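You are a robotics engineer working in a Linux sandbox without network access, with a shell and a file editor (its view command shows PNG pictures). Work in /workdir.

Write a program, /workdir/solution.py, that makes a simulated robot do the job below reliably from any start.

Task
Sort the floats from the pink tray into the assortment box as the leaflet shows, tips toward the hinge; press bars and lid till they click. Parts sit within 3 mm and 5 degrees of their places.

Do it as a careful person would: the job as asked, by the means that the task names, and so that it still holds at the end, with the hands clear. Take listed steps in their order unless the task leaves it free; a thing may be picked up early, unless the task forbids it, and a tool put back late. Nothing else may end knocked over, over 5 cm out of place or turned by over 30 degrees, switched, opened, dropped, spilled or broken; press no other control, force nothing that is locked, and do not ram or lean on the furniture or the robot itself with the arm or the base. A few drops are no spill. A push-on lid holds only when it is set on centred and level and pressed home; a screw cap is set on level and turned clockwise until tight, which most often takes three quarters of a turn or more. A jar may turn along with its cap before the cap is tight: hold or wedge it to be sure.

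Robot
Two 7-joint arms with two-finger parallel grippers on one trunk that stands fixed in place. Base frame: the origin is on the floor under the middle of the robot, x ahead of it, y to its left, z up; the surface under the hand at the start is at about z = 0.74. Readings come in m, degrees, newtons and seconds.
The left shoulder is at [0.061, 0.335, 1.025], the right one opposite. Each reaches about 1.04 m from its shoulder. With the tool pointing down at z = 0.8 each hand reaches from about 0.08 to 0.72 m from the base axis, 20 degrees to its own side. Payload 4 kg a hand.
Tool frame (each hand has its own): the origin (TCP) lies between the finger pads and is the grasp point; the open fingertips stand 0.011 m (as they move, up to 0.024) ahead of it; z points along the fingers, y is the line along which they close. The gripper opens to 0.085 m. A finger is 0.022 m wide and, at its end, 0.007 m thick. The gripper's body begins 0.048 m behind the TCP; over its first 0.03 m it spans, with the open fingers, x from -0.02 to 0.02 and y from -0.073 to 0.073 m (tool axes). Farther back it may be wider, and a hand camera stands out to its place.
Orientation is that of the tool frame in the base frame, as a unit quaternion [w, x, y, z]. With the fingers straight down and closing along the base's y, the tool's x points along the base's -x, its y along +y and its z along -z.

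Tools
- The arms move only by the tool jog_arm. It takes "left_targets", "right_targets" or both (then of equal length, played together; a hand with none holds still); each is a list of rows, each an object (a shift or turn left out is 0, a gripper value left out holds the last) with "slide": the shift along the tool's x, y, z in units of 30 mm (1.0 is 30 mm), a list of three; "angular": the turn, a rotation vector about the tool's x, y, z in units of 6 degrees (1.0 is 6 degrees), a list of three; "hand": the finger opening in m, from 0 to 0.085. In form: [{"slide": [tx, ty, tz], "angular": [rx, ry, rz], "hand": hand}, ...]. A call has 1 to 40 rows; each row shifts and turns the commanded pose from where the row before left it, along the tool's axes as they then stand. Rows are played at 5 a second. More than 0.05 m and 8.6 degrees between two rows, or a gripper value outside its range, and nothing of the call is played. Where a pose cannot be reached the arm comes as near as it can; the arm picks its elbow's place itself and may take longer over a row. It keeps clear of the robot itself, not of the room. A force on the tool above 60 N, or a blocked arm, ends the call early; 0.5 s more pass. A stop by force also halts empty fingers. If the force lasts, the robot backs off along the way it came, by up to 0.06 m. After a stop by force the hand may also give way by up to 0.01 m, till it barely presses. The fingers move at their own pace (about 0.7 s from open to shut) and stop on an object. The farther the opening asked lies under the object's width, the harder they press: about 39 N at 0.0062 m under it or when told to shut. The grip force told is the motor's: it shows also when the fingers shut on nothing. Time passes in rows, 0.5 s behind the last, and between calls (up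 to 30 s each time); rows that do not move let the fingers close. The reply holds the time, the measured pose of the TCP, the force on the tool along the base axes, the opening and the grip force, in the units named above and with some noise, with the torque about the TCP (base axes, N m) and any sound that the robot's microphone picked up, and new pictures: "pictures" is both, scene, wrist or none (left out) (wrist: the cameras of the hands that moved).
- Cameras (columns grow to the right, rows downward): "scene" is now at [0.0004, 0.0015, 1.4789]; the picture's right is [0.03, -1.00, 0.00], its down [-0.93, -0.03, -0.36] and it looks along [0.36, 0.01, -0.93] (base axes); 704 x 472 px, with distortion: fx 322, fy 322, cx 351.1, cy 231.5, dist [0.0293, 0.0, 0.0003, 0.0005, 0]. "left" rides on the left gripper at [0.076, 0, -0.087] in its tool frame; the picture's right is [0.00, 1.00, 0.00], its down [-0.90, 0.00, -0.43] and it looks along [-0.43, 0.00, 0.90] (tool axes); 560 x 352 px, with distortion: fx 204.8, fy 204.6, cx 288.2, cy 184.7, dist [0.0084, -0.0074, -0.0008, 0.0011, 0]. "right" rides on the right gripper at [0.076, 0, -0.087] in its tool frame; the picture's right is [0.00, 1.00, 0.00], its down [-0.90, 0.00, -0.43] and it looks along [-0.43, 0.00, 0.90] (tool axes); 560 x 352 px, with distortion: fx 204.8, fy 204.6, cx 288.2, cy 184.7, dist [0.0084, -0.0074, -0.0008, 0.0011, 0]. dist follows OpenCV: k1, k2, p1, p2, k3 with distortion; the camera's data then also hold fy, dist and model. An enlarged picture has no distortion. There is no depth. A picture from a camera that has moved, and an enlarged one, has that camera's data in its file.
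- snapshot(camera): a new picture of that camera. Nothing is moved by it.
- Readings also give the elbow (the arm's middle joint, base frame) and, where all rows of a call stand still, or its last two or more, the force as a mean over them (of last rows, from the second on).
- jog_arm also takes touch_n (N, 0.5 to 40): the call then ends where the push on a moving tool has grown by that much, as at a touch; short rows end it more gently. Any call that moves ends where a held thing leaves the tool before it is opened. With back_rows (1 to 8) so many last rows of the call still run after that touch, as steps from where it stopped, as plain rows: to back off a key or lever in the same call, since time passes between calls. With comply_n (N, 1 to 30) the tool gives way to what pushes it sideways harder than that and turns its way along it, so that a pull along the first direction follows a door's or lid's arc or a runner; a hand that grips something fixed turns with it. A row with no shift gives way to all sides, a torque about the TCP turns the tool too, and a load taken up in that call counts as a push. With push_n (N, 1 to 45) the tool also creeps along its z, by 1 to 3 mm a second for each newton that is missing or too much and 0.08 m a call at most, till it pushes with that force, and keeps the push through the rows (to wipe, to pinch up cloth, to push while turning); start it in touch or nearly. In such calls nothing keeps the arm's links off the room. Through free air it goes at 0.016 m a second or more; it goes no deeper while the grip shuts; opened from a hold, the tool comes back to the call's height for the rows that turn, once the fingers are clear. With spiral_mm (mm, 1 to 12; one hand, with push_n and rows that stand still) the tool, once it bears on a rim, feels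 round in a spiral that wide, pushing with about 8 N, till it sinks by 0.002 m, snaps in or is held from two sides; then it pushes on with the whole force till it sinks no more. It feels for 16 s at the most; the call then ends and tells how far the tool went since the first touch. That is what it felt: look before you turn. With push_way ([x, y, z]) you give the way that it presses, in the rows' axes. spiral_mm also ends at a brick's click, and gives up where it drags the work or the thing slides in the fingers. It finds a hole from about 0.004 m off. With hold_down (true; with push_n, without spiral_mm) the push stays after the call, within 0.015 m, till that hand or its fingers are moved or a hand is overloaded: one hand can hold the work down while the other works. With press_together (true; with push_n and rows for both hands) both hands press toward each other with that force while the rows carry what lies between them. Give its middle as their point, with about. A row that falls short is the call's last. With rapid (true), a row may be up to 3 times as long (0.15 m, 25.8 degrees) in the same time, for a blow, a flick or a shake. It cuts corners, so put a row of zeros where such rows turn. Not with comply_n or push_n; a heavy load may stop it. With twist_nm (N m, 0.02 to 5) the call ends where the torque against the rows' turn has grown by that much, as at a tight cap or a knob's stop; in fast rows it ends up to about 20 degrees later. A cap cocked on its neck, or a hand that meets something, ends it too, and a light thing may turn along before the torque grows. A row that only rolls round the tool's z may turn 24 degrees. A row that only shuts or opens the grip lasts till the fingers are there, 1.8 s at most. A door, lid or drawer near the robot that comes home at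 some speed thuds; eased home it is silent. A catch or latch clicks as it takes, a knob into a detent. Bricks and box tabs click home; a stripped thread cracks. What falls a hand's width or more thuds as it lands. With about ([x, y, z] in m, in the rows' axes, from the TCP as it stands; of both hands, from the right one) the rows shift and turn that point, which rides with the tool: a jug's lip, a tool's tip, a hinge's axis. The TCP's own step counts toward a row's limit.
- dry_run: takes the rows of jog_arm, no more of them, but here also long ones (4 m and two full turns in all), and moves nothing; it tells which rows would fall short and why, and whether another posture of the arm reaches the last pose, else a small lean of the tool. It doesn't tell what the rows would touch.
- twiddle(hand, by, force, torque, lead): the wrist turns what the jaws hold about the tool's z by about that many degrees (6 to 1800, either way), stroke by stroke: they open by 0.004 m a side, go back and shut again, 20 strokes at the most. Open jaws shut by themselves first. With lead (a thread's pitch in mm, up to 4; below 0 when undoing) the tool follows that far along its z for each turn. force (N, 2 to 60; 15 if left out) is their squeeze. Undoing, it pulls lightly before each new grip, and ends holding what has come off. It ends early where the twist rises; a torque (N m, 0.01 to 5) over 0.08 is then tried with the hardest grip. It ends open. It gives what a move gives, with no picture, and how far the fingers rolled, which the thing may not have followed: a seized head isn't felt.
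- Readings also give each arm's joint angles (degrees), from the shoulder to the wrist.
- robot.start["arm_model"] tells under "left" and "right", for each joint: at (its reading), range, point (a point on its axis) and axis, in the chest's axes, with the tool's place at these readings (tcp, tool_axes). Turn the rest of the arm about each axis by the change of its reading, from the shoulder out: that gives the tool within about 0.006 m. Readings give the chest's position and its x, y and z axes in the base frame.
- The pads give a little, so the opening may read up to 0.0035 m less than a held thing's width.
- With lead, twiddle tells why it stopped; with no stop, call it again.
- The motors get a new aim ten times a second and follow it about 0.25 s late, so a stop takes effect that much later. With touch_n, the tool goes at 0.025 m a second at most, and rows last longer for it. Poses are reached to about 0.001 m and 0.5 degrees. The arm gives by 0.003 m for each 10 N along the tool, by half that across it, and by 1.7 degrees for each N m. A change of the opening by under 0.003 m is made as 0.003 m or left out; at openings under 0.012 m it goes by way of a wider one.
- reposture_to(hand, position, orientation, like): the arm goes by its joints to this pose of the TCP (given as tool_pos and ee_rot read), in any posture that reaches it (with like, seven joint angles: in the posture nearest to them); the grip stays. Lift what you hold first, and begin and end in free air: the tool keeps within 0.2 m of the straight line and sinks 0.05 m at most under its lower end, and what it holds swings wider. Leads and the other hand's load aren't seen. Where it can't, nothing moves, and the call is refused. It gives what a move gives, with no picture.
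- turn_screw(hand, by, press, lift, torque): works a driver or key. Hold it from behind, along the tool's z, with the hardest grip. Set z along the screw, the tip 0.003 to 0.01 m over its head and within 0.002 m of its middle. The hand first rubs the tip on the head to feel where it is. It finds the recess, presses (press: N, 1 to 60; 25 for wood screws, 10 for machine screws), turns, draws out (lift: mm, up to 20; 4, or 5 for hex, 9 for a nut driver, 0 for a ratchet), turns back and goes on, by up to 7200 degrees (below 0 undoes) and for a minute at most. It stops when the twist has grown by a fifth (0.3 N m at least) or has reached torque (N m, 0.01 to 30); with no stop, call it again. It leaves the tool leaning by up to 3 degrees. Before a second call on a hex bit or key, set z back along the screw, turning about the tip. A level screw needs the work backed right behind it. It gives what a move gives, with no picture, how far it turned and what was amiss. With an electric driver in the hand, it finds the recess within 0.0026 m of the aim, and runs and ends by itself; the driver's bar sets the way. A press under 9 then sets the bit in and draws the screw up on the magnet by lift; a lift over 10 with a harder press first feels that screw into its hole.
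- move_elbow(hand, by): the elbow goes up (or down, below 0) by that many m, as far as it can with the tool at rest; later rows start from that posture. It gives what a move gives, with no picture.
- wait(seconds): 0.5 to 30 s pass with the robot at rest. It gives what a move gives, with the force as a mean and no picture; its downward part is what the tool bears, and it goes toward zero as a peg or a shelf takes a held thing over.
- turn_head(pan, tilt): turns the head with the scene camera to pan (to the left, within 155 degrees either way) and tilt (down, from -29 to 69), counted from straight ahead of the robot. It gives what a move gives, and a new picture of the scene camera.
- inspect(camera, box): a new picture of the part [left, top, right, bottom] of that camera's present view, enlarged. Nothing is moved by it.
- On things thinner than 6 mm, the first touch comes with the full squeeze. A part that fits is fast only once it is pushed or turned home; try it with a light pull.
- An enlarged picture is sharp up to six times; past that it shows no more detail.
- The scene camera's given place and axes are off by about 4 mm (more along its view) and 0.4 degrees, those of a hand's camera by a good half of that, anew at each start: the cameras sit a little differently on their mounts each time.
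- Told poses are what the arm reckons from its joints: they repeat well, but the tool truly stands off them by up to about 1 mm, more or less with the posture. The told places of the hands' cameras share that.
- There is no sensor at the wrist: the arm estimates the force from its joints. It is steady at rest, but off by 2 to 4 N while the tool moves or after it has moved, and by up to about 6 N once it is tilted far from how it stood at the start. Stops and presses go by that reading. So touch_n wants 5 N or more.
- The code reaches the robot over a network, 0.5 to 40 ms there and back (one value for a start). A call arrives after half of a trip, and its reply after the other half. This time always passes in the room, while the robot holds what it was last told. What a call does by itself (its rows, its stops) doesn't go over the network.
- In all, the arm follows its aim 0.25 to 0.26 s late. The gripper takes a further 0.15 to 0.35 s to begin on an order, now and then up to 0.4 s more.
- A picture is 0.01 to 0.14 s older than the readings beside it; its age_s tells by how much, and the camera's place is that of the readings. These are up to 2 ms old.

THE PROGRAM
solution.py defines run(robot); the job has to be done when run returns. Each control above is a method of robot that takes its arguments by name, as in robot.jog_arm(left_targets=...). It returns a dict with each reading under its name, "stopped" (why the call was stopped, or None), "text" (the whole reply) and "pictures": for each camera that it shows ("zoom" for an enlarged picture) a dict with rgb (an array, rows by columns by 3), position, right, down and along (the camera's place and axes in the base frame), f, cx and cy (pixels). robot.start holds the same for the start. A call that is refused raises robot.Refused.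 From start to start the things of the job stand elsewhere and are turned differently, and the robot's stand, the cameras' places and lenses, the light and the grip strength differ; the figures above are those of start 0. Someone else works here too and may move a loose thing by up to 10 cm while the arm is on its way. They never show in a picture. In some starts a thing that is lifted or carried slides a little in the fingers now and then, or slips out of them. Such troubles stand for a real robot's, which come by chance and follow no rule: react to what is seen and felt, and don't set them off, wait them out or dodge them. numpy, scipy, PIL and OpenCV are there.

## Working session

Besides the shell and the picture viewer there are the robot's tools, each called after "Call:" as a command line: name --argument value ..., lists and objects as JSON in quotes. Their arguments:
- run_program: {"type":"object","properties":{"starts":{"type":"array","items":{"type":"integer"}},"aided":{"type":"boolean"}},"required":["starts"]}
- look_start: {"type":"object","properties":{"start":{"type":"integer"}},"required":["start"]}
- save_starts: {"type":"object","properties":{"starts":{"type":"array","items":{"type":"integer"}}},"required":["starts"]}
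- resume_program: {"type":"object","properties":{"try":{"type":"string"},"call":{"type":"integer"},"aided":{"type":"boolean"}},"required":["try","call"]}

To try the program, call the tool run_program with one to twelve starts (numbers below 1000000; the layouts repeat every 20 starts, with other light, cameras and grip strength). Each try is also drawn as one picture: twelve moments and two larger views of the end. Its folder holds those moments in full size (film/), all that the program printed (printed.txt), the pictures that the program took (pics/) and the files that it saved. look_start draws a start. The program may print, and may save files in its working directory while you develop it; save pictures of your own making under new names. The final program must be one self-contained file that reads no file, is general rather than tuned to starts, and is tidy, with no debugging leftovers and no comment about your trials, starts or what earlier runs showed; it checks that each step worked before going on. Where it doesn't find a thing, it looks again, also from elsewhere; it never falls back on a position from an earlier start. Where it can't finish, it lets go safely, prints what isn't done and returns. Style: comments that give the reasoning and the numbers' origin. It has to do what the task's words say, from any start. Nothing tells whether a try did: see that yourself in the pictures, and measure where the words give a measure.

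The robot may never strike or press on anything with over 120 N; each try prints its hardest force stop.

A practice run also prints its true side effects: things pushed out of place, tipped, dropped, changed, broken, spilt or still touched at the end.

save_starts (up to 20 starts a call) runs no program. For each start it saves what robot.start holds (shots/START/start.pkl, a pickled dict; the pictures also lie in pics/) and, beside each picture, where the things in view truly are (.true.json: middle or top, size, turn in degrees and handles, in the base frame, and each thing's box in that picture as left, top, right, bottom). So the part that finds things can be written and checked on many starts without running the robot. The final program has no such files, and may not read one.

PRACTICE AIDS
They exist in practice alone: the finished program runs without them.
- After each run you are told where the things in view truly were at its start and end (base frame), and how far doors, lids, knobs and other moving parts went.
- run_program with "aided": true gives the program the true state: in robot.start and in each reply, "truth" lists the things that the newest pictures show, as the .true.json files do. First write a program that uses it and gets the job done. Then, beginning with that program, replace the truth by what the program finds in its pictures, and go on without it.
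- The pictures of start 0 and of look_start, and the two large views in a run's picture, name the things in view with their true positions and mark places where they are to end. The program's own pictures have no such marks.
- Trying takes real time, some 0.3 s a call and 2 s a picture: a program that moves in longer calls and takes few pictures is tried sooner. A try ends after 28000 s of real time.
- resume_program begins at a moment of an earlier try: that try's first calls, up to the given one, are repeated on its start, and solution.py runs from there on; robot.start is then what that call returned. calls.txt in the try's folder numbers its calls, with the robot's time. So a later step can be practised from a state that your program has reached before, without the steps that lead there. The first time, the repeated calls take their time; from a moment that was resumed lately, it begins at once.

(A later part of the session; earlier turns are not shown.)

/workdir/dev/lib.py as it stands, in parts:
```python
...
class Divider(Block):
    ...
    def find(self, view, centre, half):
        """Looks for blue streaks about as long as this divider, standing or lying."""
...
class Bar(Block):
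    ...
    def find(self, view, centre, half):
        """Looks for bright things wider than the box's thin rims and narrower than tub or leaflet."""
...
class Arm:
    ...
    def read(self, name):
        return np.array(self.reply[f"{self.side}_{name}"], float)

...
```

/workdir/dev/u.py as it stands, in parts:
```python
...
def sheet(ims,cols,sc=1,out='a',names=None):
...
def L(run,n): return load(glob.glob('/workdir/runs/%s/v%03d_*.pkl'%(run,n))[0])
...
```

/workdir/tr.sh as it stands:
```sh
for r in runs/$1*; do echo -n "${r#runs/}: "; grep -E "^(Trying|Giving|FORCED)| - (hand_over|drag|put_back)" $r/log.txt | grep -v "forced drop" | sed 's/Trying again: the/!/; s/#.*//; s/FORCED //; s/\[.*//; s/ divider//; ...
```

```bash
cd /workdir && cat src/40_parts.py src/45_box.py
```

```text
# ---------------------------------------------------------------- the parts
# Sizes are measured on the parts. Each frame sits in the part's middle, x along it, z up.
# A part's holds are (place along it in mm, turn of the hand about z), best first; its bite is how far
# the fingertips reach below its top; its squeeze is the opening asked for to hold it.

Thing = namedtuple("Thing", "part pose score")
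PLAY = 0.2, 0.3, 0.1, 0.5, 1  # a held part's spread for fitting, apart from the slide along its length


def best(things):
    return max(things, key=lambda thing: thing.score)


def spine(part, pose):
    return pose(np.linspace(-1, 1, 41)[:, None] * part.half * X)


def overlap(thing, spines, reach):
    """The share of the thing's length that lies within reach of any of the spines, seen from above."""
    gaps = spine(thing.part, thing.pose)[:, None] - np.reshape(spines, (-1, 3))
    return np.mean(norm(gaps[..., :2]).min(1, initial=1) < reach)


class Block:
    """A cuboid part. One that stands the right way up has a twin, fallen, for when it lies on its side."""

    tilt = creep = drop = 0
    turns, sure = (0, 180), 0.5

    def __init__(self, name, size, bite, holds, upright=True):
        self.name, self.half, self.bite = name, np.array(size) / 2 * MM, bite * MM
        self.holds = [(sign * along, turn) for along in holds for sign, turn in ((1, 0), (-1, 180))]
        self.surface = wall(corners(*self.half[:2]), (0, self.half[2]))
        # A strip lying flat offers only its thin edges: it is pinched lightly, and from as far down as can be.
        self.flat = size[2] < 5
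        self.squeeze = self.flat * (size[1] - 3.5) * MM
        # A fallen part is taken well off its middle, which leaves room for the other hand.
        spots = [sign * along for along in (38, 56, 74) if along < size[0] / 2 for sign in (1, -1)]
        self.fallen = upright and type(self)(name, (size[0], size[2], size[1]), 8, spots, False)

    def silhouette(self, eye):
        """The outer outline seen from eye, without the edges that point at it."""
        edges, axes, half = [], np.eye(3), self.half
        for (a, b, c), i, j in product(((0, 1, 2), (1, 0, 2), (2, 0, 1)), (-1, 1), (-1, 1)):
            middle = i * half[b] * axes[b] + j * half[c] * axes[c]
            if (i * eye[b] > half[b]) != (j * eye[c] > half[c]) and abs(unit(eye - middle)[a]) < 0.9:
                edges.append(segment(middle - half[a] * axes[a], middle + half[a] * axes[a], i * axes[b] + j * axes[c]))
        return joined(edges)

    def outlines(self, measure, whole, eye, reach):
        """Sides and ends of its whole outline, or just of its top: a shaded face can't be told from a shadow."""
        edges = self.silhouette(eye) if whole else rectangle(self.half[2] * Z, *self.half[:2])
        lengthwise = np.abs(edges.along[:, 0]) > 0.5
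        return [(edges[lengthwise], measure), (edges[~lengthwise], measure)]

    def fit(self, views, guess, spread):
        reaches = [reach for reach in (12, 6, 3, 1.5, 0.8) if reach <= 2 * max(spread[:3])]
        fits = [fit_outline(views, guess, partial(self.outlines, *style), spread, reaches) for style in self.styles]
        return best(Thing(self, pose, self.rate(*shares)) for pose, shares in fits)


class Divider(Block):
    """A blue strip, notched in the middle to cross the other one."""

    styles = (blueness, True), (bright_blueness, False)

    def rate(self, sides, ends):
        return (3 * sides + ends) / 4

    def fit_held(self, view, expected):
        return self.fit([view], expected, (6, *PLAY))

    def find(self, view, centre, half):
        """Looks for blue streaks about as long as this divider, standing or lying."""
        plan = Plan(view, centre + 0.015 * Z, half, MM)
        mask = cv2.dilate(np.uint8(plan.maps["blue"] > 0.5), plan.disc(7 * MM))  # bridges the notch
        for rough, length in plan.streaks(mask, 0.036):
            if abs(length / (2 * self.half[0]) - 1.1) < 0.17:
                # It may rest on the table or on the box's rim, anywhere along the line of sight.
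                ray = (view.pose.p - rough.p) / (view.pose.p - rough.p)[2]
                yield best([self.fit([view], rough.moved(rise * MM * ray), (6, 6, 3, 0.1, 0.7, 3)) for rise in (4, 18)]
                           + [self.fallen.fit([view], rough.moved(rise * MM * ray), (6, 6, 6, 4, 2, 3))
                              for rise in (-8, 14)])

    def top_left(self, views, pose):
        """A fallen divider's pose, turned so that its top lies toward +y; only the long one is notched there.

        The 4 mm notch shows as a narrow dip in the blue, which the edge of a shadow does not give.
        """
        strip = np.array([[(x, y, 0) for x in range(-20, 21)] for y in range(4, 11)]) * MM

        def dip(way):
            return sum(black_tophat(bright_blueness(view.sample(way(strip))).mean(0), 9)[4:-4].max() for view in views)

        return (max if self is LONG.fallen else min)((pose, pose.turned(180 * Z)), key=dip)


class Bar(Block):
    """A white keeper bar with a 5.5 mm hole right through it near each end."""

    styles = (brightness, True), (sameness, True), (brightness, False)
    sure = 0.65
    holes = np.array([(-44, 0, 6), (44, 0, 6)]) * MM

    def outlines(self, measure, whole, eye, reach):
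        rims = [(hole(centre, 2.75 * MM), brightness) for centre in self.holes if self.fallen and reach < 2]
        return super().outlines(measure, whole, eye, reach) + rims

    def rate(self, sides, ends, *holes):
        """Other white strips have such sides, but no such ends. It counts as fallen if few holes' edges show."""
        return np.sqrt(sides * (ends + 2 * np.mean(holes or 0.5)) / 3)

    def fit_held(self, view, expected):
        """Over the white posts only its holes tell how far it has slid, and they need a close guess."""
        return best(self.fit([view], expected @ Pose(slide * MM * X), (1.5, *PLAY)) for slide in range(-10, 11, 2))

    def find(self, view, centre, half):
        """Looks for bright things wider than the box's thin rims and narrower than tub or leaflet."""
        plan = Plan(view, centre + 0.012 * Z, half, 1.5 * MM)
        grey = cv2.morphologyEx(plan.rgb.min(-1), cv2.MORPH_OPEN, plan.disc(7 * MM))
        ground = cv2.morphologyEx(grey, cv2.MORPH_OPEN, plan.disc(45 * MM))
        plan.maps["bar"] = ramp(grey - ground, 20, 60) * plan.maps["white"]
        pattern = [(x * MM, y * MM, "bar", weight) for y, weight in ((0, 1), (-3, 1), (3, 1), (-15, -0.7), (15, -0.7))
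                   for x in (0, -12, 12, -24, 24, -36, 36, -42, 42, -47, 47)]
        pattern += [(s * x * MM, y * MM, "bar", -0.7) for x in (52, 56, 60, 66) for s in (-1, 1) for y in (-3, 0, 3)]
        for rough in plan.match(pattern, np.arange(0, 180, 3), 0.65, 0.02):
            bar = self.fit([view], rough, (6, 4, 4, 3, 4, 4))
            yield best([bar, self.fallen.fit([view], bar.pose, (1, 1, 1, 1, 1, 1))])


class Float:
    """A kind of float: a turned body with coloured bands; its x points to the tip."""

    turns, sure, flat = (0,), 0.58, False

    def __init__(self, name, profile, bands, belly, tilt, creep=0, drop=0):
        s, r = np.array(profile, float).T
        self.name, self.belly, self.tilt, self.creep, self.drop = name, belly * MM, tilt, creep, drop * MM
        self.radius, self.half = r.max() * MM, np.array([s[-1], r.max(), r.max()]) * MM
        # Held by the belly, a little below its widest line, with the pads set back from posts and bars.
        # 3 mm of squeeze give about 20 N.
        self.holds = [(belly - back, turn) for back in (1.5, 5, 8) for turn in (180, 0)]
        self.bite, self.squeeze = self.radius + (self.drop or 3.5 * MM), 2 * self.radius - 3 * MM
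        run = np.r_[0, np.cumsum(np.hypot(np.diff(s), np.diff(r)))]
        s, r = (np.interp(np.arange(0.4, run[-1], 0.9), run, a) for a in (s, r))
        self.s, self.r = s * MM, r * MM
        self.normal = unit(np.c_[-np.gradient(r), np.gradient(s)])
        self.colour = np.array([next(c for end, c in bands if v < end) for v in s])
        self.surface = np.concatenate([(np.outer(self.s, X) + np.outer(self.r, rot(angle * X) @ Y))[::4]
                                       for angle in range(0, 181, 45)])

    def skin(self, eye):
        """Points on the side that faces eye and just beyond its outline, with their colours and signs."""
        sight = unit(eye)
        facing = unit(sight * (0, 1, 1))
        cosine = -self.normal[:, 0] * sight[0] / (self.normal[:, 1] * (facing @ sight))
        limb, points, names, signs = np.arccos(np.clip(cosine, -1, 1)), [], [], []
        for share, lift, sign in ((0.3, 0, 1), (1, -0.6 * MM, 1), (1, 0.7 * MM, -1), (1, 1.8 * MM, -0.5)):
            keep = np.abs(cosine) < 1 if share == 1 else cosine < 0.7
            for angle in (share * limb[:, None], -share * limb[:, None]):
                radial = np.cos(angle) * facing + np.sin(angle) * np.cross(X, facing)
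                s, r = (np.c_[self.s, self.r] + lift * self.normal).T
                points.append((s[:, None] * X + r[:, None] * radial)[keep])
                names.append(self.colour[keep])
                signs.append(np.full(keep.sum(), sign))
        return np.concatenate(points), np.concatenate(names), np.concatenate(signs)

    def likeness(self, view, poses):
        """For each pose, how well the colours fit inside the outline and end at it: 1 at best."""
        points, names, signs = self.skin(poses[0].inv()(view.pose.p))
        maps = colours(view.sample(np.array([pose(points) for pose in poses])))
        # White and black also occur round a float, in the box and in shadows, so they count inside only.
        signs = np.where(np.isin(names, ("white", "black")), np.maximum(signs, 0), signs)
        # Sunlight bleaches its back; up to a third of it may be excused for that.
        inside = (signs > 0).sum()
        excused = np.minimum(maps["glare"] @ ((signs > 0) & (names != "white")), inside / 3)
        return sum(maps[name] @ (signs * (names == name)) for name in set(names)) / (inside - excused)

    def fit(self, views, guess, spread):
        """Climbs from guess to the best likeness; spread as in fit_outline, but rolling changes nothing."""
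        spread, random = np.multiply(spread, (1, 1, 1, 0, 1, 1)), np.random.default_rng(0)
        mean, scatter = np.zeros(6), np.eye(6)
        for _ in range(9):
            trials = np.r_[[mean], random.multivariate_normal(mean, scatter, 70)]
            poses = [nudged(guess, trial * spread) for trial in trials]
            scores = np.mean([self.likeness(view, poses) for view in views], 0)
            elite = trials[np.argsort(scores - 0.004 * (trials ** 2).sum(1))[-12:]]
            scatter = 0.7 * (elite - mean).T @ (elite - mean) / len(elite) + 0.15 * scatter
            mean = elite.mean(0)
        return Thing(self, nudged(guess, mean * spread), scores.max())

    def fit_held(self, view, expected):
        return self.fit([view], expected, (3, *PLAY))

    def lying(self, place, floor):
        """Its pose at rest on a floor of that height: on the belly, the tip a little raised."""
        belly = level(place(self.belly * X), place.yaw).at_height(floor + self.radius)
        return belly.turned(-self.tilt * Y) @ Pose(-self.belly * X)

    def spot(self, plan):
        order = sorted(range(1, len(self.s) - 1, 3), key=lambda k: abs(self.s[k] - self.belly - 6 * MM))
        pattern = [(self.s[k], side * (share * self.r[k] + out), self.colour[k], weight)
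                   for share, out, weight in ((0.55, 0, 1), (1.2, 2.5 * MM, -0.5)) for k in order for side in (-1, 1)
                   if weight > 0 or self.colour[k] in ("red", "yellow")]
        return plan.match(pattern, np.arange(0, 360, 6), 0.42, 0.012, 12)


# Profile as (place, radius) and bands as (end, colour) in mm; then the belly's place and the tilt at rest.
# The orange float rests on one point, so each snap of a bar or the lid rocks it round by creep degrees.
# It is also so fat that the fingers clear its neighbours only if it is let go drop mm above the floor.
FLOATS = [
    Float("wooden float", [(-32.6, 0), (-31.5, 2.3), (-29, 3.7), (-22.5, 5.1), (-2.5, 7.3), (2.5, 7.6), (6.5, 7.3),
                           (10, 6), (13, 4.2), (15.3, 1.6), (31.6, 1.6), (32.6, 0)],
          [(-1, "tan"), (5.8, "yellow"), (17.5, "red"), (22.3, "yellow"), (99, "red")], 2.5, 4),
    Float("pink float", [(-32, 0), (-31, 2.3), (-27, 4.3), (-22, 5.6), (-18.5, 6.2), (7, 6.2), (11, 5.4), (14, 3.8),
                         (15.8, 1.6), (31, 1.6), (32, 0)],
          [(-18.7, "black"), (18.2, "red"), (22.2, "yellow"), (99, "red")], -4, 0),
    Float("lime float", [(-25.6, 0), (-24.5, 2.2), (-20, 4.6), (-15, 6), (-10, 6.6), (-5, 6.7), (0, 6.2), (5, 4.9),
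                         (8.5, 3), (10, 1.6), (24.6, 1.5), (25.6, 0)],
          [(-15, "white"), (10, "yellow"), (12.7, "white"), (18.7, "yellow"), (99, "red")], -6, 4),
    Float("orange float", [(-23.2, 0), (-22, 1.8), (-16, 5), (-11, 7), (-6, 8.2), (-2.5, 8.5), (2, 7.8), (6, 5.6),
                           (9, 1.6), (22.2, 1.6), (23.2, 0)],
          [(11.2, "red"), (14.5, "yellow"), (99, "red")], -2.5, 7, creep=0.4, drop=2.5),
]
# A divider is held beside its notch, with one end just beyond the camera, where it shows as a single edge.
# A bar is held no deeper than lets the fingertips pass over the floats.
LONG = Divider("long divider", (229, 3, 27), 12, (30, 60))
SHORT = Divider("short divider", (169, 3, 27), 12, (-16, 44))
BAR = Bar("keeper bar", (100, 12, 12), 6.7, (0, -15, 15, -30, 30))


def find_floats(view, centre, half):
    """The floats round centre. Of two fits that share much of their length only the better one counts."""
    plan, found = Plan(view, centre + 0.01 * Z, half, MM), []
    for colour in ("red", "yellow", "tan"):
        plan.maps[colour] = np.maximum(plan.maps[colour], 0.6 * plan.maps["glare"])
    fits = [kind.fit([view], kind.lying(place, centre[2] + 3 * MM), (2, 1.5, 0, 0, 0, 4))
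            for kind in FLOATS for place in kind.spot(plan)]
    for thing in sorted(fits, key=lambda fit: -fit.score):
        if all(overlap(thing, spine(other.part, other.pose), 5 * MM) < 0.35 for other in found):
            found.append(thing)
    return found


def find_blocks(view, centre, half):
    return [thing for part in (LONG, SHORT, BAR) for thing in part.find(view, centre, half)]


# ---------------------------------------------------------------- box, tray and surroundings
# The box's frame lies in the middle of its floor, x along the hinge, y toward it.

FLOOR = TABLE + 2.8 * MM
BOX_HALF, RIM = np.array([117.5, 88]) * MM, 31.5 * MM
# The four sections in the order of FLOATS, as the leaflet and the printed labels have them.
SECTIONS = np.array([(-58.25, 43.25, 0), (58.25, 43.25, 0), (-58.25, -43.25, 0), (58.25, -43.25, 0)]) * MM
LABELS = SECTIONS + np.array([0, 34.3, 1.4]) * MM
LABEL_EDGES = [rectangle(centre, 25 * MM, 5.5 * MM, 5 * MM) for centre in LABELS]
LABEL_SPINES = [np.linspace(centre - 0.025 * X, centre + 0.025 * X, 21) for centre in LABELS]
# The milky floor serves as a grey card; the table's green shows through it a little.
FLOOR_GRID = np.array([[(x, y, 0) for x in np.linspace(-0.11, 0.11, 40)] for y in np.linspace(-0.08, 0.08, 30)])
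FLOOR_TINT = np.array([0.975, 1.025, 1])

# Where the parts belong, in the leaflet's order and as measured on its view from above. Cradles lie
# 31 mm apart; half a millimetre of their play is spent on room for a finger between two floats.
Place = namedtuple("Place", "part pose")
CRADLES = [Place(kind, kind.lying(level((section[0] + x * MM, y * MM, 0), 90), 0))
           for kind, section, y in zip(FLOATS, SECTIONS, (38.2, 37.8, -43.8, -43)) for x in (-31.5, 0, 31.5)]
KEEPERS = [Place(BAR, Pose(section + np.array([0, 17.8, 19]) * MM)) for section in SECTIONS]
PLACES = [Place(LONG, Pose(LONG.half[2] * Z)), Place(SHORT, level(SHORT.half[2] * Z, 90))] + CRADLES + KEEPERS

LID_LENGTH, LID_OPEN = 0.178, 135


def lid_pose(angle):
    """The lid in the box's frame; it reaches from the hinge along its -y."""
    return Pose((0, 90.5 * MM, 32 * MM), rot(-angle * X))


# The top of a post with its pin, from the middle of the bar's hole.
POST = np.r_[wall(corners(5 * MM, 6 * MM), [-6 * MM]), corners(2 * MM, 2 * MM, [MM])]
BOX_POINTS = np.concatenate([wall(corners(*BOX_HALF), np.linspace(0, RIM, 4))]
                            + [keeper.pose(pin * X + POST) for keeper in KEEPERS for pin in Bar.holes])
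# The open lid, and the latch that stands out from its free edge.
LID_POINTS = lid_pose(LID_OPEN)([*product(np.linspace(-0.119, 0.119, 35), np.linspace(-LID_LENGTH, 0, 26), (0, 7 * MM)),
                                 *product(np.linspace(-0.02, 0.02, 7), [-LID_LENGTH], (-7 * MM, -14 * MM))])

TRAY_HALF, TRAY_RIM, TRAY_FLOOR = np.array([0.149, 0.135]), TABLE + 15 * MM, TABLE + 4 * MM
# Its rim is 7 mm wide; from there the wall slopes down to the floor, 20 mm from the outside.
TRAY_POINTS = np.concatenate([wall(corners(*TRAY_HALF - inset * MM), [-depth * MM])
                              for inset, depth in ((0, 0), (8, 0), (12, 3.5), (15, 6), (18, 8.5))])
BOARD_HALF, BOARD_TOP = np.array([0.125, 0.1]), TABLE + 8 * MM


def spot_box(view, centre, half):
    """Rough poses of the box, from the pattern of its four coloured labels."""
    plan = Plan(view, centre + 4 * MM * Z, half, 2 * MM)
    plan.maps = {name: cv2.dilate(m, plan.disc(6 * MM)) for name, m in plan.maps.items()}
    pattern = [(*(label[:2] + np.array([x, y]) * MM), colour, weight)
               for label, colour in zip(LABELS[[2, 0, 1, 3]], ("yellow", "tan", "red", "red"))
               for x, y, weight in [(x, y, 1) for x in (0, -11, 11, -23, 23) for y in (-4, 4)]
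               + [(x, y, -1) for x, y in ((-33, 0), (33, 0), (-15, -14), (15, -14), (-15, 14), (15, 14))]]
    return [pose.at_height(FLOOR) for pose in plan.match(pattern, np.arange(0, 360, 2), 0.35, 0.02, 3)]


def fit_box(view, guess):
    """The box by its labels' edges. The score counts the labels that fit; hand or glare may hide some."""
    fits = [fit_outline([view], guess, lambda *_: [(edges, measure) for edges in LABEL_EDGES],
                        (5, 5, 0.7, 0.2, 0.2, 2), (5, 2.5, 1.2, 1.2)) for measure in (colourfulness, richness)]
    return best(Thing(None, level(pose.p, pose.yaw).at_height(FLOOR), ramp(shares, 0.45, 0.9).sum())
                for pose, shares in fits)


def find_tray(view, centre, half):
    """The tray's pose at the height of its rim, with its y to the left, or None."""
    plan = Plan(view, centre + (TRAY_RIM - TABLE) * Z, half, 2 * MM)
    for seen, (_, width) in plan.rectangles("magenta"):
        # The lid may hide its right side, so the left one counts unless the picture ends there.
        side = Y if view.shows(seen((width / 2 + 0.01) * Y)) else -Y
        return seen @ Pose((width / 2 - TRAY_HALF[1]) * side)
    return None


def find_board(view, centre, half):
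    """The pose of the top of the wooden board that the dividers and bars come on, or None."""
    plan = Plan(view, centre + (BOARD_TOP - TABLE) * Z, half, 2 * MM)
    return next((pose for pose, size in plan.rectangles("tan") if norm(size / 2 - BOARD_HALF) < 7 * MM), None)


def find_tall(view, centre, half):
    """The outlines of large pale things on the green table, as walls of the white tub's height."""
    plan = Plan(view, centre, half, 6 * MM)
    rgb = cv2.blur(plan.rgb, (3, 3)) + 1
    green, lit = 1 - rgb[..., 0] / rgb[..., 1], rgb[..., 1] > 50
    pale = lit & (green < np.percentile(green[lit], 80) / 2) & (np.ptp(rgb, axis=-1) < rgb.max(-1) / 4)
    mask = cv2.morphologyEx(np.uint8(pale), cv2.MORPH_OPEN, plan.disc(0.045))
    return [points + z * Z for points in plan.contours(mask, 20) for z in np.linspace(0, 0.1, 9)]


def within(frame, half, point):
    return bool(np.all(np.abs(frame.inv()(point)[:2]) < half))
```

```bash
cd /workdir && cat src/10_geometry.py src/50_arm.py
```

```text
"""Fills the float assortment box as its leaflet shows, and shuts it.

The order is the leaflet's: long divider, short divider, three floats each of wood, pink, lime and orange
with their tips toward the hinge, four keeper bars, lid. The head finds things roughly; a hand's camera
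measures each part again before it is taken, and both part and box again before it is set down. Each step
is checked by the fingers' gap, by touch, by a click or by a picture, and is repeated if it failed.

Lengths are in metres and angles in degrees, unless told otherwise.
"""

from collections import Counter, namedtuple
from contextlib import suppress
from functools import cache, partial
from itertools import product

import cv2
import numpy as np
from scipy.ndimage import black_tophat, gaussian_filter1d
from scipy.spatial.transform import Rotation

MM = 1e-3
X, Y, Z = np.eye(3)
TABLE = 0.74


# ---------------------------------------------------------------- poses

def rot(vector):
    """Rotation matrix of a rotation vector in degrees."""
    return cv2.Rodrigues(np.radians(np.asarray(vector, float)))[0]


def rotvec(matrix):
    return Rotation.from_matrix(matrix).as_rotvec(degrees=True)


def wrap(angle, period=360):
    return (angle + period / 2) % period - period / 2


def heading(vector):
    return np.degrees(np.arctan2(vector[1], vector[0]))


def norm(vector):
    return np.linalg.norm(vector, axis=-1)


def unit(vector):
    return vector / norm(vector)[..., None]


class Pose:
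    """A rigid transform. pose(points) maps points, a @ b chains two poses."""

    def __init__(self, p=(0, 0, 0), R=np.eye(3)):
        self.p, self.R = np.array(p, float), np.array(R, float)

    def __call__(self, points):
        return np.asarray(points) @ self.R.T + self.p

    def __matmul__(self, other):
        return Pose(self(other.p), self.R @ other.R)

    def inv(self):
        return Pose(-self.R.T @ self.p, self.R.T)

    def moved(self, shift):
        return Pose(self.p + shift, self.R)

    def at_height(self, z):
        return self.moved((z - self.p[2]) * Z)

    def turned(self, vector):
        """Turned about its own axes by a rotation vector in degrees."""
        return Pose(self.p, self.R @ rot(vector))

    def unrolled(self):
        """Turned about its x until its y is level."""
        across = unit(np.cross(Z, self.R[:, 0]))
        return Pose(self.p, np.c_[self.R[:, 0], across, np.cross(self.R[:, 0], across)])

    def backed(self, distance):
        """A tool pose drawn back along the fingers."""
        return self.moved(-distance * self.R[:, 2])

    @property
    def yaw(self):
        return heading(self.R[:, 0])


def level(p, yaw):
    return Pose(p, rot(yaw * Z))


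# Fingers down, the tool's x (the camera's side) along the x of the parent frame.
DOWN = rot(180 * X)


# ---------------------------------------------------------------- arms

class Trouble(Exception):
    """A step went wrong in a way that a fresh look and another attempt may mend."""


ROW_SHIFT, ROW_TURN, WIDE = 0.03, 6, 0.085
HOVER = 0.035  # fingertips this far above a part on the table clear the box's rim
# The hand camera's nominal place in the tool frame.
MOUNT = Pose(np.array([75.75, 0, -87]) * MM, rot([-19.99, -19.99, 88.36]))


class Arm:
    """One arm: absolute moves on top of jog_arm's relative rows, reach tests and its camera."""

    def __init__(self, robot, side):
        self.robot, self.side, self.reply = robot, side, robot.start
        model = robot.start["arm_model"][side]
        chest = Pose(robot.start["chest position"], np.array(robot.start["chest axes"]).T)
        self.zero, self.limits = np.array(model["at"]), np.array(model["range"])
        self.pivots, self.axes = chest(model["point"]), np.array(model["axis"]) @ chest.R.T
        self.home = chest @ Pose(model["tcp"], np.array(model["tool_axes"]).T)
        self.lens = View(robot.start["pictures"][side])
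        self.mount, self.gains, self.heard, self.stuck = MOUNT, np.ones(3), "", False
        self.aim = self.pose  # the commanded pose, from which rows count
        # The part in the fingers, and its pose in the tool frame: as last measured, and as it was taken.
        self.part = self.held = self.taken = None
        # Parked out to its side, the arm is clear of the scene camera's view and of the other arm. Nearer to
        # the shoulder the upper arm would stand upright, where it is free to swivel into odd postures.
        self.sign = 1 if side == "left" else -1
        self.parking = level((0.4, self.sign * 0.55, 1.06), -self.sign * 120) @ Pose(R=DOWN)

    def read(self, name):
        return np.array(self.reply[f"{self.side}_{name}"], float)

    @property
    def pose(self):
        return Pose(self.read("tool_pos"), Rotation.from_quat(np.roll(self.read("ee_rot"), -1)).as_matrix())

    @property
    def joints(self):
        return self.read("joint angles")

    @property
    def width(self):
        return float(self.read("width"))

    @property
    def clicked(self):
        return "click" in self.heard or "snap" in self.heard

    def forward(self, joints):
        """Tool pose and Jacobian at these joint readings."""
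        link, pivots, axes = Pose(), [], []
        for pivot, axis, turn in zip(self.pivots, self.axes, joints - self.zero):
            pivots.append(link(pivot))
            axes.append(link.R @ axis)
            R = rot(axis * turn)
            link = link @ Pose(pivot - R @ pivot, R)
        tool = link @ self.home
        return tool, np.vstack([np.cross(axes, tool.p - np.array(pivots)).T, np.array(axes).T])

    def posture(self, pose):
        """Joint angles that reach pose with the elbow straight up (third joint at 0), or None."""
        wrist = pose(self.home.inv()(self.pivots[5]))
        joints = np.array([heading(wrist - self.pivots[0]) * self.axes[0, 2], 40, 0, 80, 0, 60, 0.])
        tool, jacobian = self.forward(joints)
        turn = tool.R.T @ pose.R
        joints[6] = heading([turn[0, 0] + turn[1, 1], turn[1, 0] - turn[0, 1]]) * (jacobian[3:, 6] @ tool.R[:, 2])
        for _ in range(30):
            tool, jacobian = self.forward(joints)
            error = np.r_[pose.p - tool.p, np.radians(rotvec(pose.R @ tool.R.T))]
            if np.abs(error).max() < 0.5 * MM:
                return wrap(joints)
            jacobian[:, 2] = 0
            step = np.degrees(np.linalg.solve(jacobian.T @ jacobian + 1e-4 * np.eye(7), jacobian.T @ error))
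            joints += step * min(1, 25 / np.abs(step).max())
        return None

    def reaches(self, *poses):
        """Whether all poses leave the joints 2 degrees to spare.

        The last joint is left out: a small swing of the elbow bridges the 10 degrees it lacks of a turn.
        """
        low, high = self.limits[:6].T
        return all(joints is not None and np.all((low + 2 < joints[:6]) & (joints[:6] < high - 2))
                   for joints in map(self.posture, poses))

    def spin_to(self, start, goal):
        """The turn about the fingers (seen from above) from start to goal that keeps the last joint off its stops."""
        turn = goal.R @ start.R.T
        short = heading([turn[0, 0] + turn[1, 1], turn[1, 0] - turn[0, 1]])
        here, there = self.posture(start), self.posture(goal)
        if there is None:
            return short
        here = self.joints if here is None else here
        now = self.joints[6] + wrap(here[6] - self.joints[6])
        swing = (there[0] - here[0]) * self.axes[0, 2]
        sign = -np.sign(self.axes[6] @ self.home.R[:, 2])

        def cost(spin):
            guess = now + sign * (spin - swing)
            return max(abs(guess + wrap(there[6] - guess)), 182) + abs(spin) / 1000

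        return min((short, short - 360, short + 360), key=cost)

    @staticmethod
    def line(start, goal, step=0.04, spin=0):
        """Poses on the way from start to goal, at most step and 7.5 degrees apart (a row allows 8.6)."""
        rest = rotvec(goal.R @ rot(spin * Z) @ start.R.T)
        count = int(max(norm(goal.p - start.p) / step, (abs(spin) + norm(rest)) / 7.5)) + 1
        return [Pose(start.p + t * (goal.p - start.p), rot(t * rest) @ start.R @ rot(-t * spin * Z))
                for t in np.linspace(0, 1, count + 1)[1:]]

    def rebase(self):
        """Counts further rows from the measured pose. A turn within the arm's own accuracy is ignored."""
        turned = norm(rotvec(self.aim.R.T @ self.pose.R)) > 0.7
        self.aim = self.pose if turned else Pose(self.pose.p, self.aim.R)

    def jog(self, rows, **options):
        """Plays rows; returns whether a touch ended them. Any other stop, or a lost load, is trouble."""
        self.reply = self.robot.jog_arm(**{f"{self.side}_targets": rows}, **options)
        self.heard += str(self.reply.get("heard") or "")
        for row in rows:
            slide, angular = (np.array(row.get(key, 0 * X)) for key in ("slide", "angular"))
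            self.aim = self.aim @ Pose(slide * ROW_SHIFT, rot(angular * ROW_TURN))
        if self.reply["stopped"] or norm(self.pose.p - self.aim.p) > 5 * MM:
            self.rebase()
        if self.part and self.width < self.part.squeeze + 0.7 * MM:
            part, self.part = self.part, None
            raise Trouble(f"the {part.name} has slipped from the fingers")
        if self.reply["stopped"] and "touch_n" not in options:
            raise Trouble(f"the {self.side} arm was stopped: {self.reply['stopped']}")
        return bool(self.reply["stopped"])

    def follow(self, poses, opening=None, **options):
        """Plays the poses as rows; opening is one value or one for each."""
        for first in range(0, len(poses), 40):
            if first and len(self.line(self.aim, poses[first], 0.044)) > 1:
                self.settle(poses[first - 1])
            way = [self.aim] + poses[first:first + 40]
            steps = [a.inv() @ b for a, b in zip(way, way[1:])]
            rows = [{"slide": (s.p / ROW_SHIFT).tolist(), "angular": (rotvec(s.R) / ROW_TURN).tolist()} for s in steps]
            if opening is not None:
                for row, value in zip(rows, np.broadcast_to(opening, len(poses))[first:]):
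                    row["hand"] = float(value)
            if self.jog(rows, **options):
                return True
        return False

    def settle(self, goal):
        """Lets the arm come to rest at goal, and then makes up for what is missing, as after a push."""
        for attempt in range(3):
            if norm(self.pose.p - goal.p) > 1.5 * MM:
                if attempt:
                    self.rebase()
                self.follow(self.line(self.aim, goal) + [goal])
        if norm(self.pose.p - goal.p) > 3 * MM:
            self.stuck = True
            raise Trouble(f"the {self.side} arm does not reach {goal.p.round(2)}")

    def trim(self, goal):
        """Aims finely over goal. Sticking joints jump when they let go, so only half the miss is added."""
        for _ in range(2):
            miss = (self.pose.p - goal.p) * (1, 1, 0)
            if norm(miss) > 0.45 * MM:
                self.aim = self.aim.moved(miss / 2)
                self.follow([goal.at_height(self.aim.p[2])] * 2)

    def move(self, goal, step=0.04):
        self.follow(self.line(self.aim, goal, step))
        self.settle(goal)

    def feel(self, goal, step=2 * MM, force=6):
        """Moves toward goal until something is touched. Short rows keep the late stop gentle."""
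        way = unit(goal.p - self.aim.p + 1e-9)
        touched = self.follow(self.line(self.aim, goal, step), touch_n=force)
        self.aim = self.aim.moved(way * ((self.pose.p - self.aim.p) @ way))  # such a call ends a little short
        return touched

    def straighten(self):
        """Raises the elbow, which drifts sideways as the hand turns. A twisted arm starts afresh from parking."""
        if abs(self.joints[2]) > 30:
            with suppress(self.robot.Refused):
                self.reply = self.robot.move_elbow(hand=self.side, by=0.2)
        if abs(self.joints[2]) > 70 or self.stuck:
            self.stuck, clear = False, self.aim.backed(0.05)
            self.follow(self.line(self.aim, clear) + self.line(clear, clear.at_height(self.parking.p[2])))
            with suppress(self.robot.Refused):
                self.reply = self.robot.reposture_to(
                    hand=self.side, position=self.parking.p.tolist(), like=self.posture(self.parking).tolist(),
                    orientation=np.roll(Rotation.from_matrix(self.parking.R).as_quat(), 1).tolist())
            self.aim = self.pose

    def grip(self, opening):
        with suppress(Trouble):  # a part that passes from one hand to the other is told as a stop
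            self.jog([{"hand": float(opening)}])

    def take(self, part, pose):
        """Shuts the fingers on the part at pose; they draw it to their middle, and their gap must fit it."""
        self.grip(part.squeeze)
        self.jog([{}])
        if not max(part.squeeze + MM, 2 * part.half[1] - 4 * MM) < self.width < 2 * part.half[1] + 5 * MM:
            self.let_go()
            raise Trouble(f"the fingers have not caught the {part.name}")
        self.part, self.heard = part, ""
        self.held = self.taken = self.pose.inv() @ pose
        self.held.p[1] = 0

    def let_go(self):
        """Opens just enough to free the load, so that the fingers stay off its neighbours, and draws back."""
        gap, self.part = (2 if self.part in FLOATS else 4) * MM, None
        self.grip(min(self.width + gap, WIDE))
        self.move(self.aim.backed(HOVER), 8 * MM)

    def look(self, points):
        """An enlarged picture of the points by this hand's camera; its tool is the tool's pose then."""
        window = self.lens.window(points, self.pose @ self.mount)
        view = View(self.robot.inspect(camera=self.side, box=window)["pictures"]["zoom"], self.gains)
        # The picture's axes are told more finely than the tool's quaternion.
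        view.tool = Pose(self.pose.p, view.pose.R @ MOUNT.R.T)
        view.pose = view.tool @ self.mount
        return view

    def calibrate(self):
        """How well the wide open pads' outline (22 mm wide, 11 mm ahead) fits, and the camera's mount by it."""
        view = self.look(self.pose(corners(0.014, 0.056, (-0.03, 0.014))))
        edges = joined([segment(np.array(a) * MM + y * Y, np.array(b) * MM + y * Y, outward, 0.5 * MM)
                        for y in (-self.width / 2, self.width / 2)
                        for a, b, outward in (((-11, 0, -24), (-11, 0, 8), -X), ((-8, 0, 11), (8, 0, 11), Z))])
        seen, [share] = fit_outline([view], view.tool, lambda *_: [(edges, darkness)],
                                    (3, 3, 3, 0.3, 0.3, 0.3), (5, 3, 1.5, 0.7, 0.4))
        return share, seen.inv() @ view.pose
```

```bash
cd /workdir && cat dev/u.py && bash tr.sh 039 && ls runs/039_start200 | head -60
```

```text
import sys;sys.tracebacklimit=-3 if 0 else 3
import sys,pickle,glob,re,time
sys.path.insert(0,'/workdir/dev')
from lib import *
np.set_printoptions(suppress=True,precision=2,linewidth=170)
def load(f):
    d=pickle.load(open(f,'rb')); v=View.__new__(View)
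    if 'png' in d: d['rgb']=cv2.imdecode(d.pop('png'),1)
    v.rgb=d.pop('rgb').astype(np.float32); v.told=Pose(*d.pop('told')); v.pose=Pose(*d.pop('pose')); v.size=np.array(v.rgb.shape[1::-1])
    for k,x in d.items(): setattr(v,k,Pose(*x[1:]) if isinstance(x,tuple) and len(x)==3 and isinstance(x[0],str) and x[0]=='P' else x)
    if '/007_' in f:
        v.centre=v.centre-0.5
        if hasattr(v,'tool'):
            v.mount=Pose(np.array([75.75,0,-87])*MM,rot([-19.99,-19.99,88.36])); v.tool=Pose(v.tool.p,v.told.R@v.mount.R.T); v.told=v.pose=v.tool@v.mount
    if re.search(r'/0(09|10|11|12)_',f) and hasattr(v,'tool') and v.pose.p[2]<1.3: v.pose=v.pose@Pose(np.array([0,.38,-1.93])*MM)
    return v
def num(f): return int(re.search(r'start(\d+)',f).group(1))
def files(p): return sorted(glob.glob('/workdir/runs/'+p),key=lambda f:(num(f),f))
def sheet(ims,cols,sc=1,out='a',names=None):
    ims=[np.clip(i,0,255).astype(np.uint8) for i in ims]; ims=[np.dstack([i]*3) if i.ndim==2 else i for i in ims]
    h=max(i.shape[0] for i in ims);w=max(i.shape[1] for i in ims);o=[]
    for n,i in enumerate(ims):
        c=np.zeros((h,w,3),np.uint8);c[:i.shape[0],:i.shape[1]]=i
        c=cv2.resize(c,None,fx=sc,fy=sc,interpolation=cv2.INTER_CUBIC if sc>1 else cv2.INTER_AREA)
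        if names: cv2.putText(c,str(names[n]),(3,13),0,0.5,(0,255,255),1)
        o.append(c)
    while len(o)%cols:o.append(o[0]*0)
    cv2.imwrite('/workdir/pics/%s.png'%out,np.vstack([np.hstack(o[r:r+cols]) for r in range(0,len(o),cols)])[...,::-1])
def draw(im,v,pts,col=(0,255,0),closed=True,dots=False):
    q=np.round(np.clip(v.project(pts),-5000,5000)*16).astype(np.int32)
    if dots:
        for a in q: cv2.circle(im,tuple(int(k) for k in a),12,col,-1,cv2.LINE_AA,4)
    else: cv2.polylines(im,[q],closed,col,1,cv2.LINE_AA,4)
def big(v,s):
    import copy; w=copy.copy(v); w.focal=v.focal*s; w.centre=(v.centre+.5)*s-.5
    return cv2.resize(v.rgb.astype(np.uint8),None,fx=s,fy=s,interpolation=cv2.INTER_CUBIC),w
def L(run,n): return load(glob.glob('/workdir/runs/%s/v%03d_*.pkl'%(run,n))[0])
def P(p): return '(%s|%s)'%(' '.join('%.1f'%v for v in p.p/MM),' '.join('%.1f'%v for v in rotvec(p.R)))
def show(v,things,s=1.5):
    im,w=big(v,s)
    for (part,pose,*_),col in zip(things,[(0,255,0),(255,255,0),(0,255,255)]*20):
        if isinstance(part,Block):
            draw(im,w,pose(part.silhouette(pose.inv()(v.pose.p)).points),col,dots=True)
        else:
            p,n,sg=part.skin(pose.inv()(v.pose.p)); draw(im,w,pose(p[sg==-1]),col,dots=True)
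    return im
def pic(run,n):
    import json; f='/workdir/runs/%s/pics/%03d_zoom'%(run,n); d=json.load(open(f+'.json')); d['rgb']=cv2.imread(f+'.png')[...,::-1]
    v=View(d); v.tool=v.pose@MOUNT.inv(); return v
039_start200: DROP long ;! fingers have not caught the long.;! fingers have not caught the long.;! fingers have not caught the long.;! fingers have not caught the long.;! fingers have not caught the long.;! fingers have not caught the long.;! fingers have not caught the long.; - drag ;!re was no room to take the long.;! fingers have not caught the long.;Giving up: a step keeps failing.;
039_start201: DROP long ;DROP short ;Trying again: no loose short is to be seen.; - drag ;!re was no room to take the short.; - drag ;!re was no room to take the short.; - drag ;!re was no room to take the short.; - drag ;!re was no room to take the short.; - drag ;!re was no room to take the short.; - drag ;!re was no room to take the short.; - drag ;!re was no room to take the short.; - drag ;!re was no room to take the short.;Giving up: a step keeps failing.;
039_start202: ! long has slipped.;DROP long ;! fingers have not caught the long.; - drag ;!re was no room to take the long.; - hand_over ;DROP short ; - hand_over ;
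039_start203: DROP long ;Trying again: no loose long is to be seen.;Trying again: no loose long is to be seen.;Trying again: no loose long is to be seen.;Trying again: no loose long is to be seen.;Trying again: no loose long is to be seen.;Trying again: no loose long is to be seen.;DROP short ; - hand_over ;
039_start204: DROP long ;! long is no longer where it was.;! long is no longer where it was.;! fingers have not caught the long.;! long is no longer where it was.;! long is no longer where it was.;! long is no longer where it was.;! long is no longer where it was.;! long is no longer where it was.;! long is no longer where it was.;Giving up: a step keeps failing.;
039_start206: DROP long ; - hand_over ;DROP short ; - hand_over ;
039_start209: DROP long ; - hand_over ;DROP short ; - hand_over ;
039_start211: DROP long ; - drag ;!re was no room to take the long.; - drag ;!re was no room to take the long.; - drag ;!re was no room to take the long.; - drag ;!re was no room to take the long.; - drag ;!re was no room to take the long.; - drag ;!re was no room to take the long.;! fingers have not caught the long.;! fingers have not caught the long.;! fingers have not caught the long.;Giving up: a step keeps failing.;
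039_start213: DROP long ; - hand_over ;DROP short ;! fingers have not caught the short.;! fingers have not caught the short.;! fingers have not caught the short.;! fingers have not caught the short.;! fingers have not caught the short.;! fingers have not caught the short.;! fingers have not caught the short.;! fingers have not caught the short.;! fingers have not caught the short.;Giving up: a step keeps failing.;
039_start218: DROP long ; - hand_over ;DROP short ;
calls.txt
end.pkl
film
film.png
log.txt
pics
printed.txt
solution.py
v001_calibrate.pkl
v002_calibrate.pkl
v003_scene.pkl
v004_scene.pkl
v005_scene.pkl
v006_view_box.pkl
v007_view_box.pkl
v008_peer.pkl
v009_pick.pkl
v010_view_box.pkl
v011_view_box.pkl
v012_scene.pkl
v013_scene.pkl
v014_scene.pkl
v015_peer.pkl
v016_pick.pkl
v017_view_box.pkl
v018_view_box.pkl
v019_scene.pkl
v020_scene.pkl
v021_scene.pkl
v022_peer.pkl
v023_pick.pkl
v024_view_box.pkl
v025_view_box.pkl
v026_scene.pkl
v027_scene.pkl
v028_scene.pkl
v029_peer.pkl
v030_peer.pkl
v031_pick.pkl
v032_view_box.pkl
v033_view_box.pkl
v034_scene.pkl
v035_scene.pkl
v036_scene.pkl
v037_peer.pkl
v038_peer.pkl
v039_peer.pkl
v040_pick.pkl
v041_view_box.pkl
v042_view_box.pkl
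v043_scene.pkl
v044_scene.pkl
v045_scene.pkl
v046_peer.pkl
v047_pick.pkl
v048_view_box.pkl
v049_view_box.pkl
v050_scene.pkl
v051_scene.pkl
v052_scene.pkl
```

```bash
cd /workdir && awk '/FORCED/{f=1} f' runs/039_start200/log.txt | cut -c1-190 | head -75
```

```text
FORCED DROP long divider [134.4   5.7  86.9]
Trying again: forced drop.
== install 0 long divider #28 real 49
 - check_box 0 long divider #28 real 49
   jog#29 r 8  t56 [425.2 154.4 872.8] y-178 w14.8 g0 F [ 1.7 -0.6 -0.8] j [ 49  49  -7 125]  
  view v010_view_box
  fit_box box (376.6 94.3 742.8|0.0 0.0 -88.1) 4.00 err [ -0.4   0.3 -14.2] -0
   seen - lime float (364.1 143.0 750.2|3.3 -3.2 100.6) 0.57 err [  12.1 -250.    -0.8] -77
   seen - orange float (367.8 40.6 751.8|-5.8 -5.3 -96.8) 0.52 err [ -67.2 -242.4   -1.2] -84
   seen - lime float (370.7 133.7 750.1|0.1 -4.0 -3.2) 0.49 err [  18.7 -259.3   -0.9] -1
   seen - orange float (452.9 43.6 751.8|-5.1 -5.7 -84.2) 0.47 err [  17.9 -239.4   -1.2] -71
   seen + short divider* (398.3 -58.7 744.3|1.6 36.7 -172.1) 0.69 err [-23.7  76.3 -16.7] 4
   jog#31 r 5  t60 [427.7  37.3 872.8] y-178 w14.8 g0 F [-1.3 -2.3 -1. ] j [ 40  38  -8 132]  
  view v011_view_box
  fit_box box (376.9 93.4 742.8|0.0 0.0 -88.0) 4.00 err [ -0.1  -0.6 -14.2] 0
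   seen - lime float (366.2 137.0 750.1|3.0 -3.1 80.2) 0.58 err [  14.2 -256.    -0.9] 82
   seen - orange float (368.0 36.9 751.7|-5.8 -5.3 -96.8) 0.51 err [ -67.  -246.1   -1.3] -84
   seen - lime float (365.1 163.8 750.5|-3.5 -2.9 -103.1) 0.47 err [  13.1 -229.2   -0.5] 79
   seen + short divider* (395.7 -51.4 750.2|-0.3 4.0 -178.6) 0.50 err [-26.3  83.6 -10.8] 1
   jog#33 r 18  t66 [ 400.6 -550.4 1060.2] y120 w14.8 g0 F [-0.2  0.5 -0.2] j [-15  13  23 159]  
  view v012_scene
  view v013_scene
  view v014_scene
   seen + long divider* (420.9 -54.4 747.8|0.0 1.0 -178.6) 1.00 err [-3.1 -0.4  6.8] 0
   seen + short divider (422.4 -136.0 760.0|0.7 -0.0 -179.9) 0.97 err [ 0.4 -1.  -1. ] 0
   seen + keeper bar (488.4 -196.2 751.5|0.8 -0.3 0.2) 0.89 err [ 88.4 137.8   5.5] -4
   seen + keeper bar (488.6 -246.7 750.9|-0.8 -0.4 0.2) 0.99 err [88.6 87.3  4.9] -4
   seen + keeper bar (298.4 -213.5 751.1|-0.4 -0.0 141.1) 1.00 err [-101.6  120.5    5.1] -43
   seen - keeper bar* (734.9 -188.8 753.2|8.2 -4.4 2.1) 0.49 err [334.9 145.2   7.2] -2
   seen - keeper bar* (738.9 -145.7 750.9|-1.2 -0.8 172.5) 0.50 err [338.9 188.3   4.9] -11
   seen - keeper bar* (748.1 277.8 755.2|2.0 1.7 13.6) 0.49 err [348.1 611.8   9.2] 10
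   seen - keeper bar* (747.1 277.6 755.1|1.9 1.8 13.6) 0.52 err [347.1 611.6   9.1] 10
   seen + long divider* (421.7 -54.5 746.1|0.4 3.5 -178.5) 1.00 err [-2.3 -0.5  5.1] 0
   seen + short divider (418.8 -135.3 768.3|2.5 -0.1 179.9) 0.95 err [-3.2 -0.3  7.3] -0
   seen + keeper bar (487.7 -246.0 752.2|0.9 1.3 -179.8) 1.00 err [87.7 88.   6.2] -4
   seen + keeper bar (488.1 -196.0 752.0|0.8 -0.1 0.1) 0.87 err [ 88.1 138.    6. ] -4
   seen + keeper bar (397.8 -333.7 748.6|-2.8 0.5 3.6) 0.99 err [-2.2  0.3  2.6] -0
   seen + keeper bar (298.2 -213.4 751.8|-0.1 -0.1 141.2) 1.00 err [-101.8  120.6    5.8] -43
   seen - keeper bar* (734.7 -189.0 754.0|7.4 -6.7 2.5) 0.52 err [334.7 145.    8. ] -2
   seen - keeper bar* (739.3 -146.0 750.7|-1.9 2.0 172.6) 0.50 err [339.3 188.    4.7] -11
   seen - keeper bar* (347.1 -21.6 750.6|0.2 5.8 1.7) 0.48 err [-52.9 312.4   4.6] -2
   jog#38 r 16  t74 [421.5 -55.  876.6] y91 w14.8 g0 F [-0.6 -0.3  1.1] j [42 30  7 58]  
  view v015_peer
   seen + long divider* (424.4 -54.1 741.6|-1.0 -2.1 -178.7) 0.98 err [ 0.4 -0.1  0.6] 0
  grasp ('(38.0 0.0 22.8|180.0 0.0 0.0)', 30, True, np.float64(30.3))
   jog#40 r 15  t78 [387.1 -54.4 800.3] y-179 w29.9 g0 F [-0.9 -0.4 -0.3] j [ 29  37 -15 125]  
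  view v016_pick
  fit pick long divider* (423.7 -54.4 741.3|-0.2 -2.2 -178.6) 0.97 d (0.6 0.2 -0.2|0.0 0.6 0.1) err [-0.3 -0.4  0.3] 0
  fit pick long divider* (423.7 -54.5 741.3|-0.2 -2.2 -178.6) 0.99 d (-0.0 0.1 -0.0|-0.0 0.0 0.0) err [-0.3 -0.5  0.3] 0
   jog#42 r 15 {'touch_n': 6} t82 [385.6 -55.9 771. ] y-179 w29.9 g0 F [-0.6  0.2  1.7] j [ 30  40 -14 124] stopped in row 13 (right hand): touch 
   jog#43 r 1  t82 [385.8 -55.9 773.1] y-179 w29.9 g0 F [-0.6 -1.6 -1.8] j [ 29  40 -14 124]  
   jog#44 r 1  t83 [385.8 -55.8 773. ] y-179 w29.9 g0 F [-0.6 -1.6 -1.8] j [ 29  40 -14 124]  
   jog#45 r 11 {'touch_n': 6} t84 [386.  -55.5 770.9] y-179 w29.9 g0 F [-1.3  0.1  0.5] j [ 30  40 -14 124] stopped in row 3 (right hand): touch 
   jog#46 r 1  t85 [385.9 -55.6 770.9] y-179 w23.9 g0 F [ 0.4 -0.4 -0.2] j [ 30  40 -14 124]  
   jog#47 r 1  t86 [386.  -55.6 770.9] y-179 w23.9 g0 F [ 0.4 -0.4 -0.2] j [ 30  40 -14 124]  
   jog#48 r 1  t87 [386.  -55.6 771. ] y-179 w28.1 g0 F [ 0.3 -0.4 -0.5] j [ 30  40 -14 124]  
   jog#49 r 5  t89 [385.9 -55.  806.3] y-179 w28.1 g0 F [-0.6  0.5  1.1] j [ 28  36 -17 125]  
Trying again: the fingers have not caught the long divider.
== install 0 long divider #49 real 96
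 - check_box 0 long divider #49 real 96
   jog#50 r 1  t90 [386.4 -55.1 813.4] y-179 w28.1 g0 F [ 0.3 -1.4 -0.2] j [ 27  35 -17 125]  
   jog#51 r 8  t92 [424.4 154.  871.7] y-178 w28.1 g0 F [ 0.8 -1.8 -1. ] j [ 44  50 -18 119]  
  view v017_view_box
  fit_box box (376.8 94.1 742.8|0.0 0.0 -88.0) 4.00 err [ -0.2   0.1 -14.2] -0
   seen - lime float (364.8 161.2 750.3|-3.3 -3.1 -99.4) 0.57 err [  12.8 -231.8   -0.7] 83
   seen - orange float (370.3 40.6 751.9|-5.3 -5.5 -80.2) 0.52 err [ -64.7 -242.4   -1.1] -67
   seen - lime float (366.0 134.9 750.5|2.7 -3.3 77.3) 0.51 err [  14.  -258.1   -0.5] 79
   seen - orange float (453.1 43.4 751.5|-5.1 -5.7 -84.0) 0.47 err [  18.1 -239.6   -1.5] -71
   seen - lime float (365.6 168.6 750.0|4.2 -2.5 121.0) 0.45 err [  13.6 -224.4   -1. ] -57
   seen + short divider* (396.8 -56.1 747.0|2.5 37.6 -170.9) 0.71 err [-25.2  78.9 -14. ] 5
   jog#53 r 5  t95 [429.   38.  872.4] y-178 w28.1 g0 F [ 0.4 -0.6 -1.3] j [ 34  40 -18 125]  
  view v018_view_box
  fit_box box (376.9 93.9 742.8|0.0 0.0 -88.1) 4.00 err [ -0.1  -0.1 -14.2] -0
   seen - lime float (366.3 137.6 750.1|3.0 -3.1 79.2) 0.57 err [  14.3 -255.4   -0.9] 81
   seen - lime float (364.2 157.4 750.2|-3.3 -3.1 -98.2) 0.52 err [  12.2 -235.6   -0.8] 84
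```

```bash
cd /workdir/dev && cat > t1.py <<'E'
from u import *
ims=[];names=[]
for s in (200,201,203,204,211,213):
    log=open(f'/workdir/runs/039_start{s}/log.txt').read()
    k=log.rfind('FORCED DROP') if s!=203 else log.find('FORCED DROP')
    vs=re.findall(r'view v(\d+)_(\w+)',log[k:])
    first=[v for v in vs if v[1]=='peer'][:1]+[v for v in vs if v[1]=='view_box'][:1]
    for n,nm in first:
        v=L(f'039_start{s}',int(n)); im=v.rgb; sc=min(520/im.shape[1],400/im.shape[0])
        ims.append(cv2.resize(im,None,fx=sc,fy=sc,interpolation=cv2.INTER_AREA)); names.append(f'{s} {n} {nm}')
sheet(ims,3,names=names)
E
python3 t1.py
```

```text
(no output)
```

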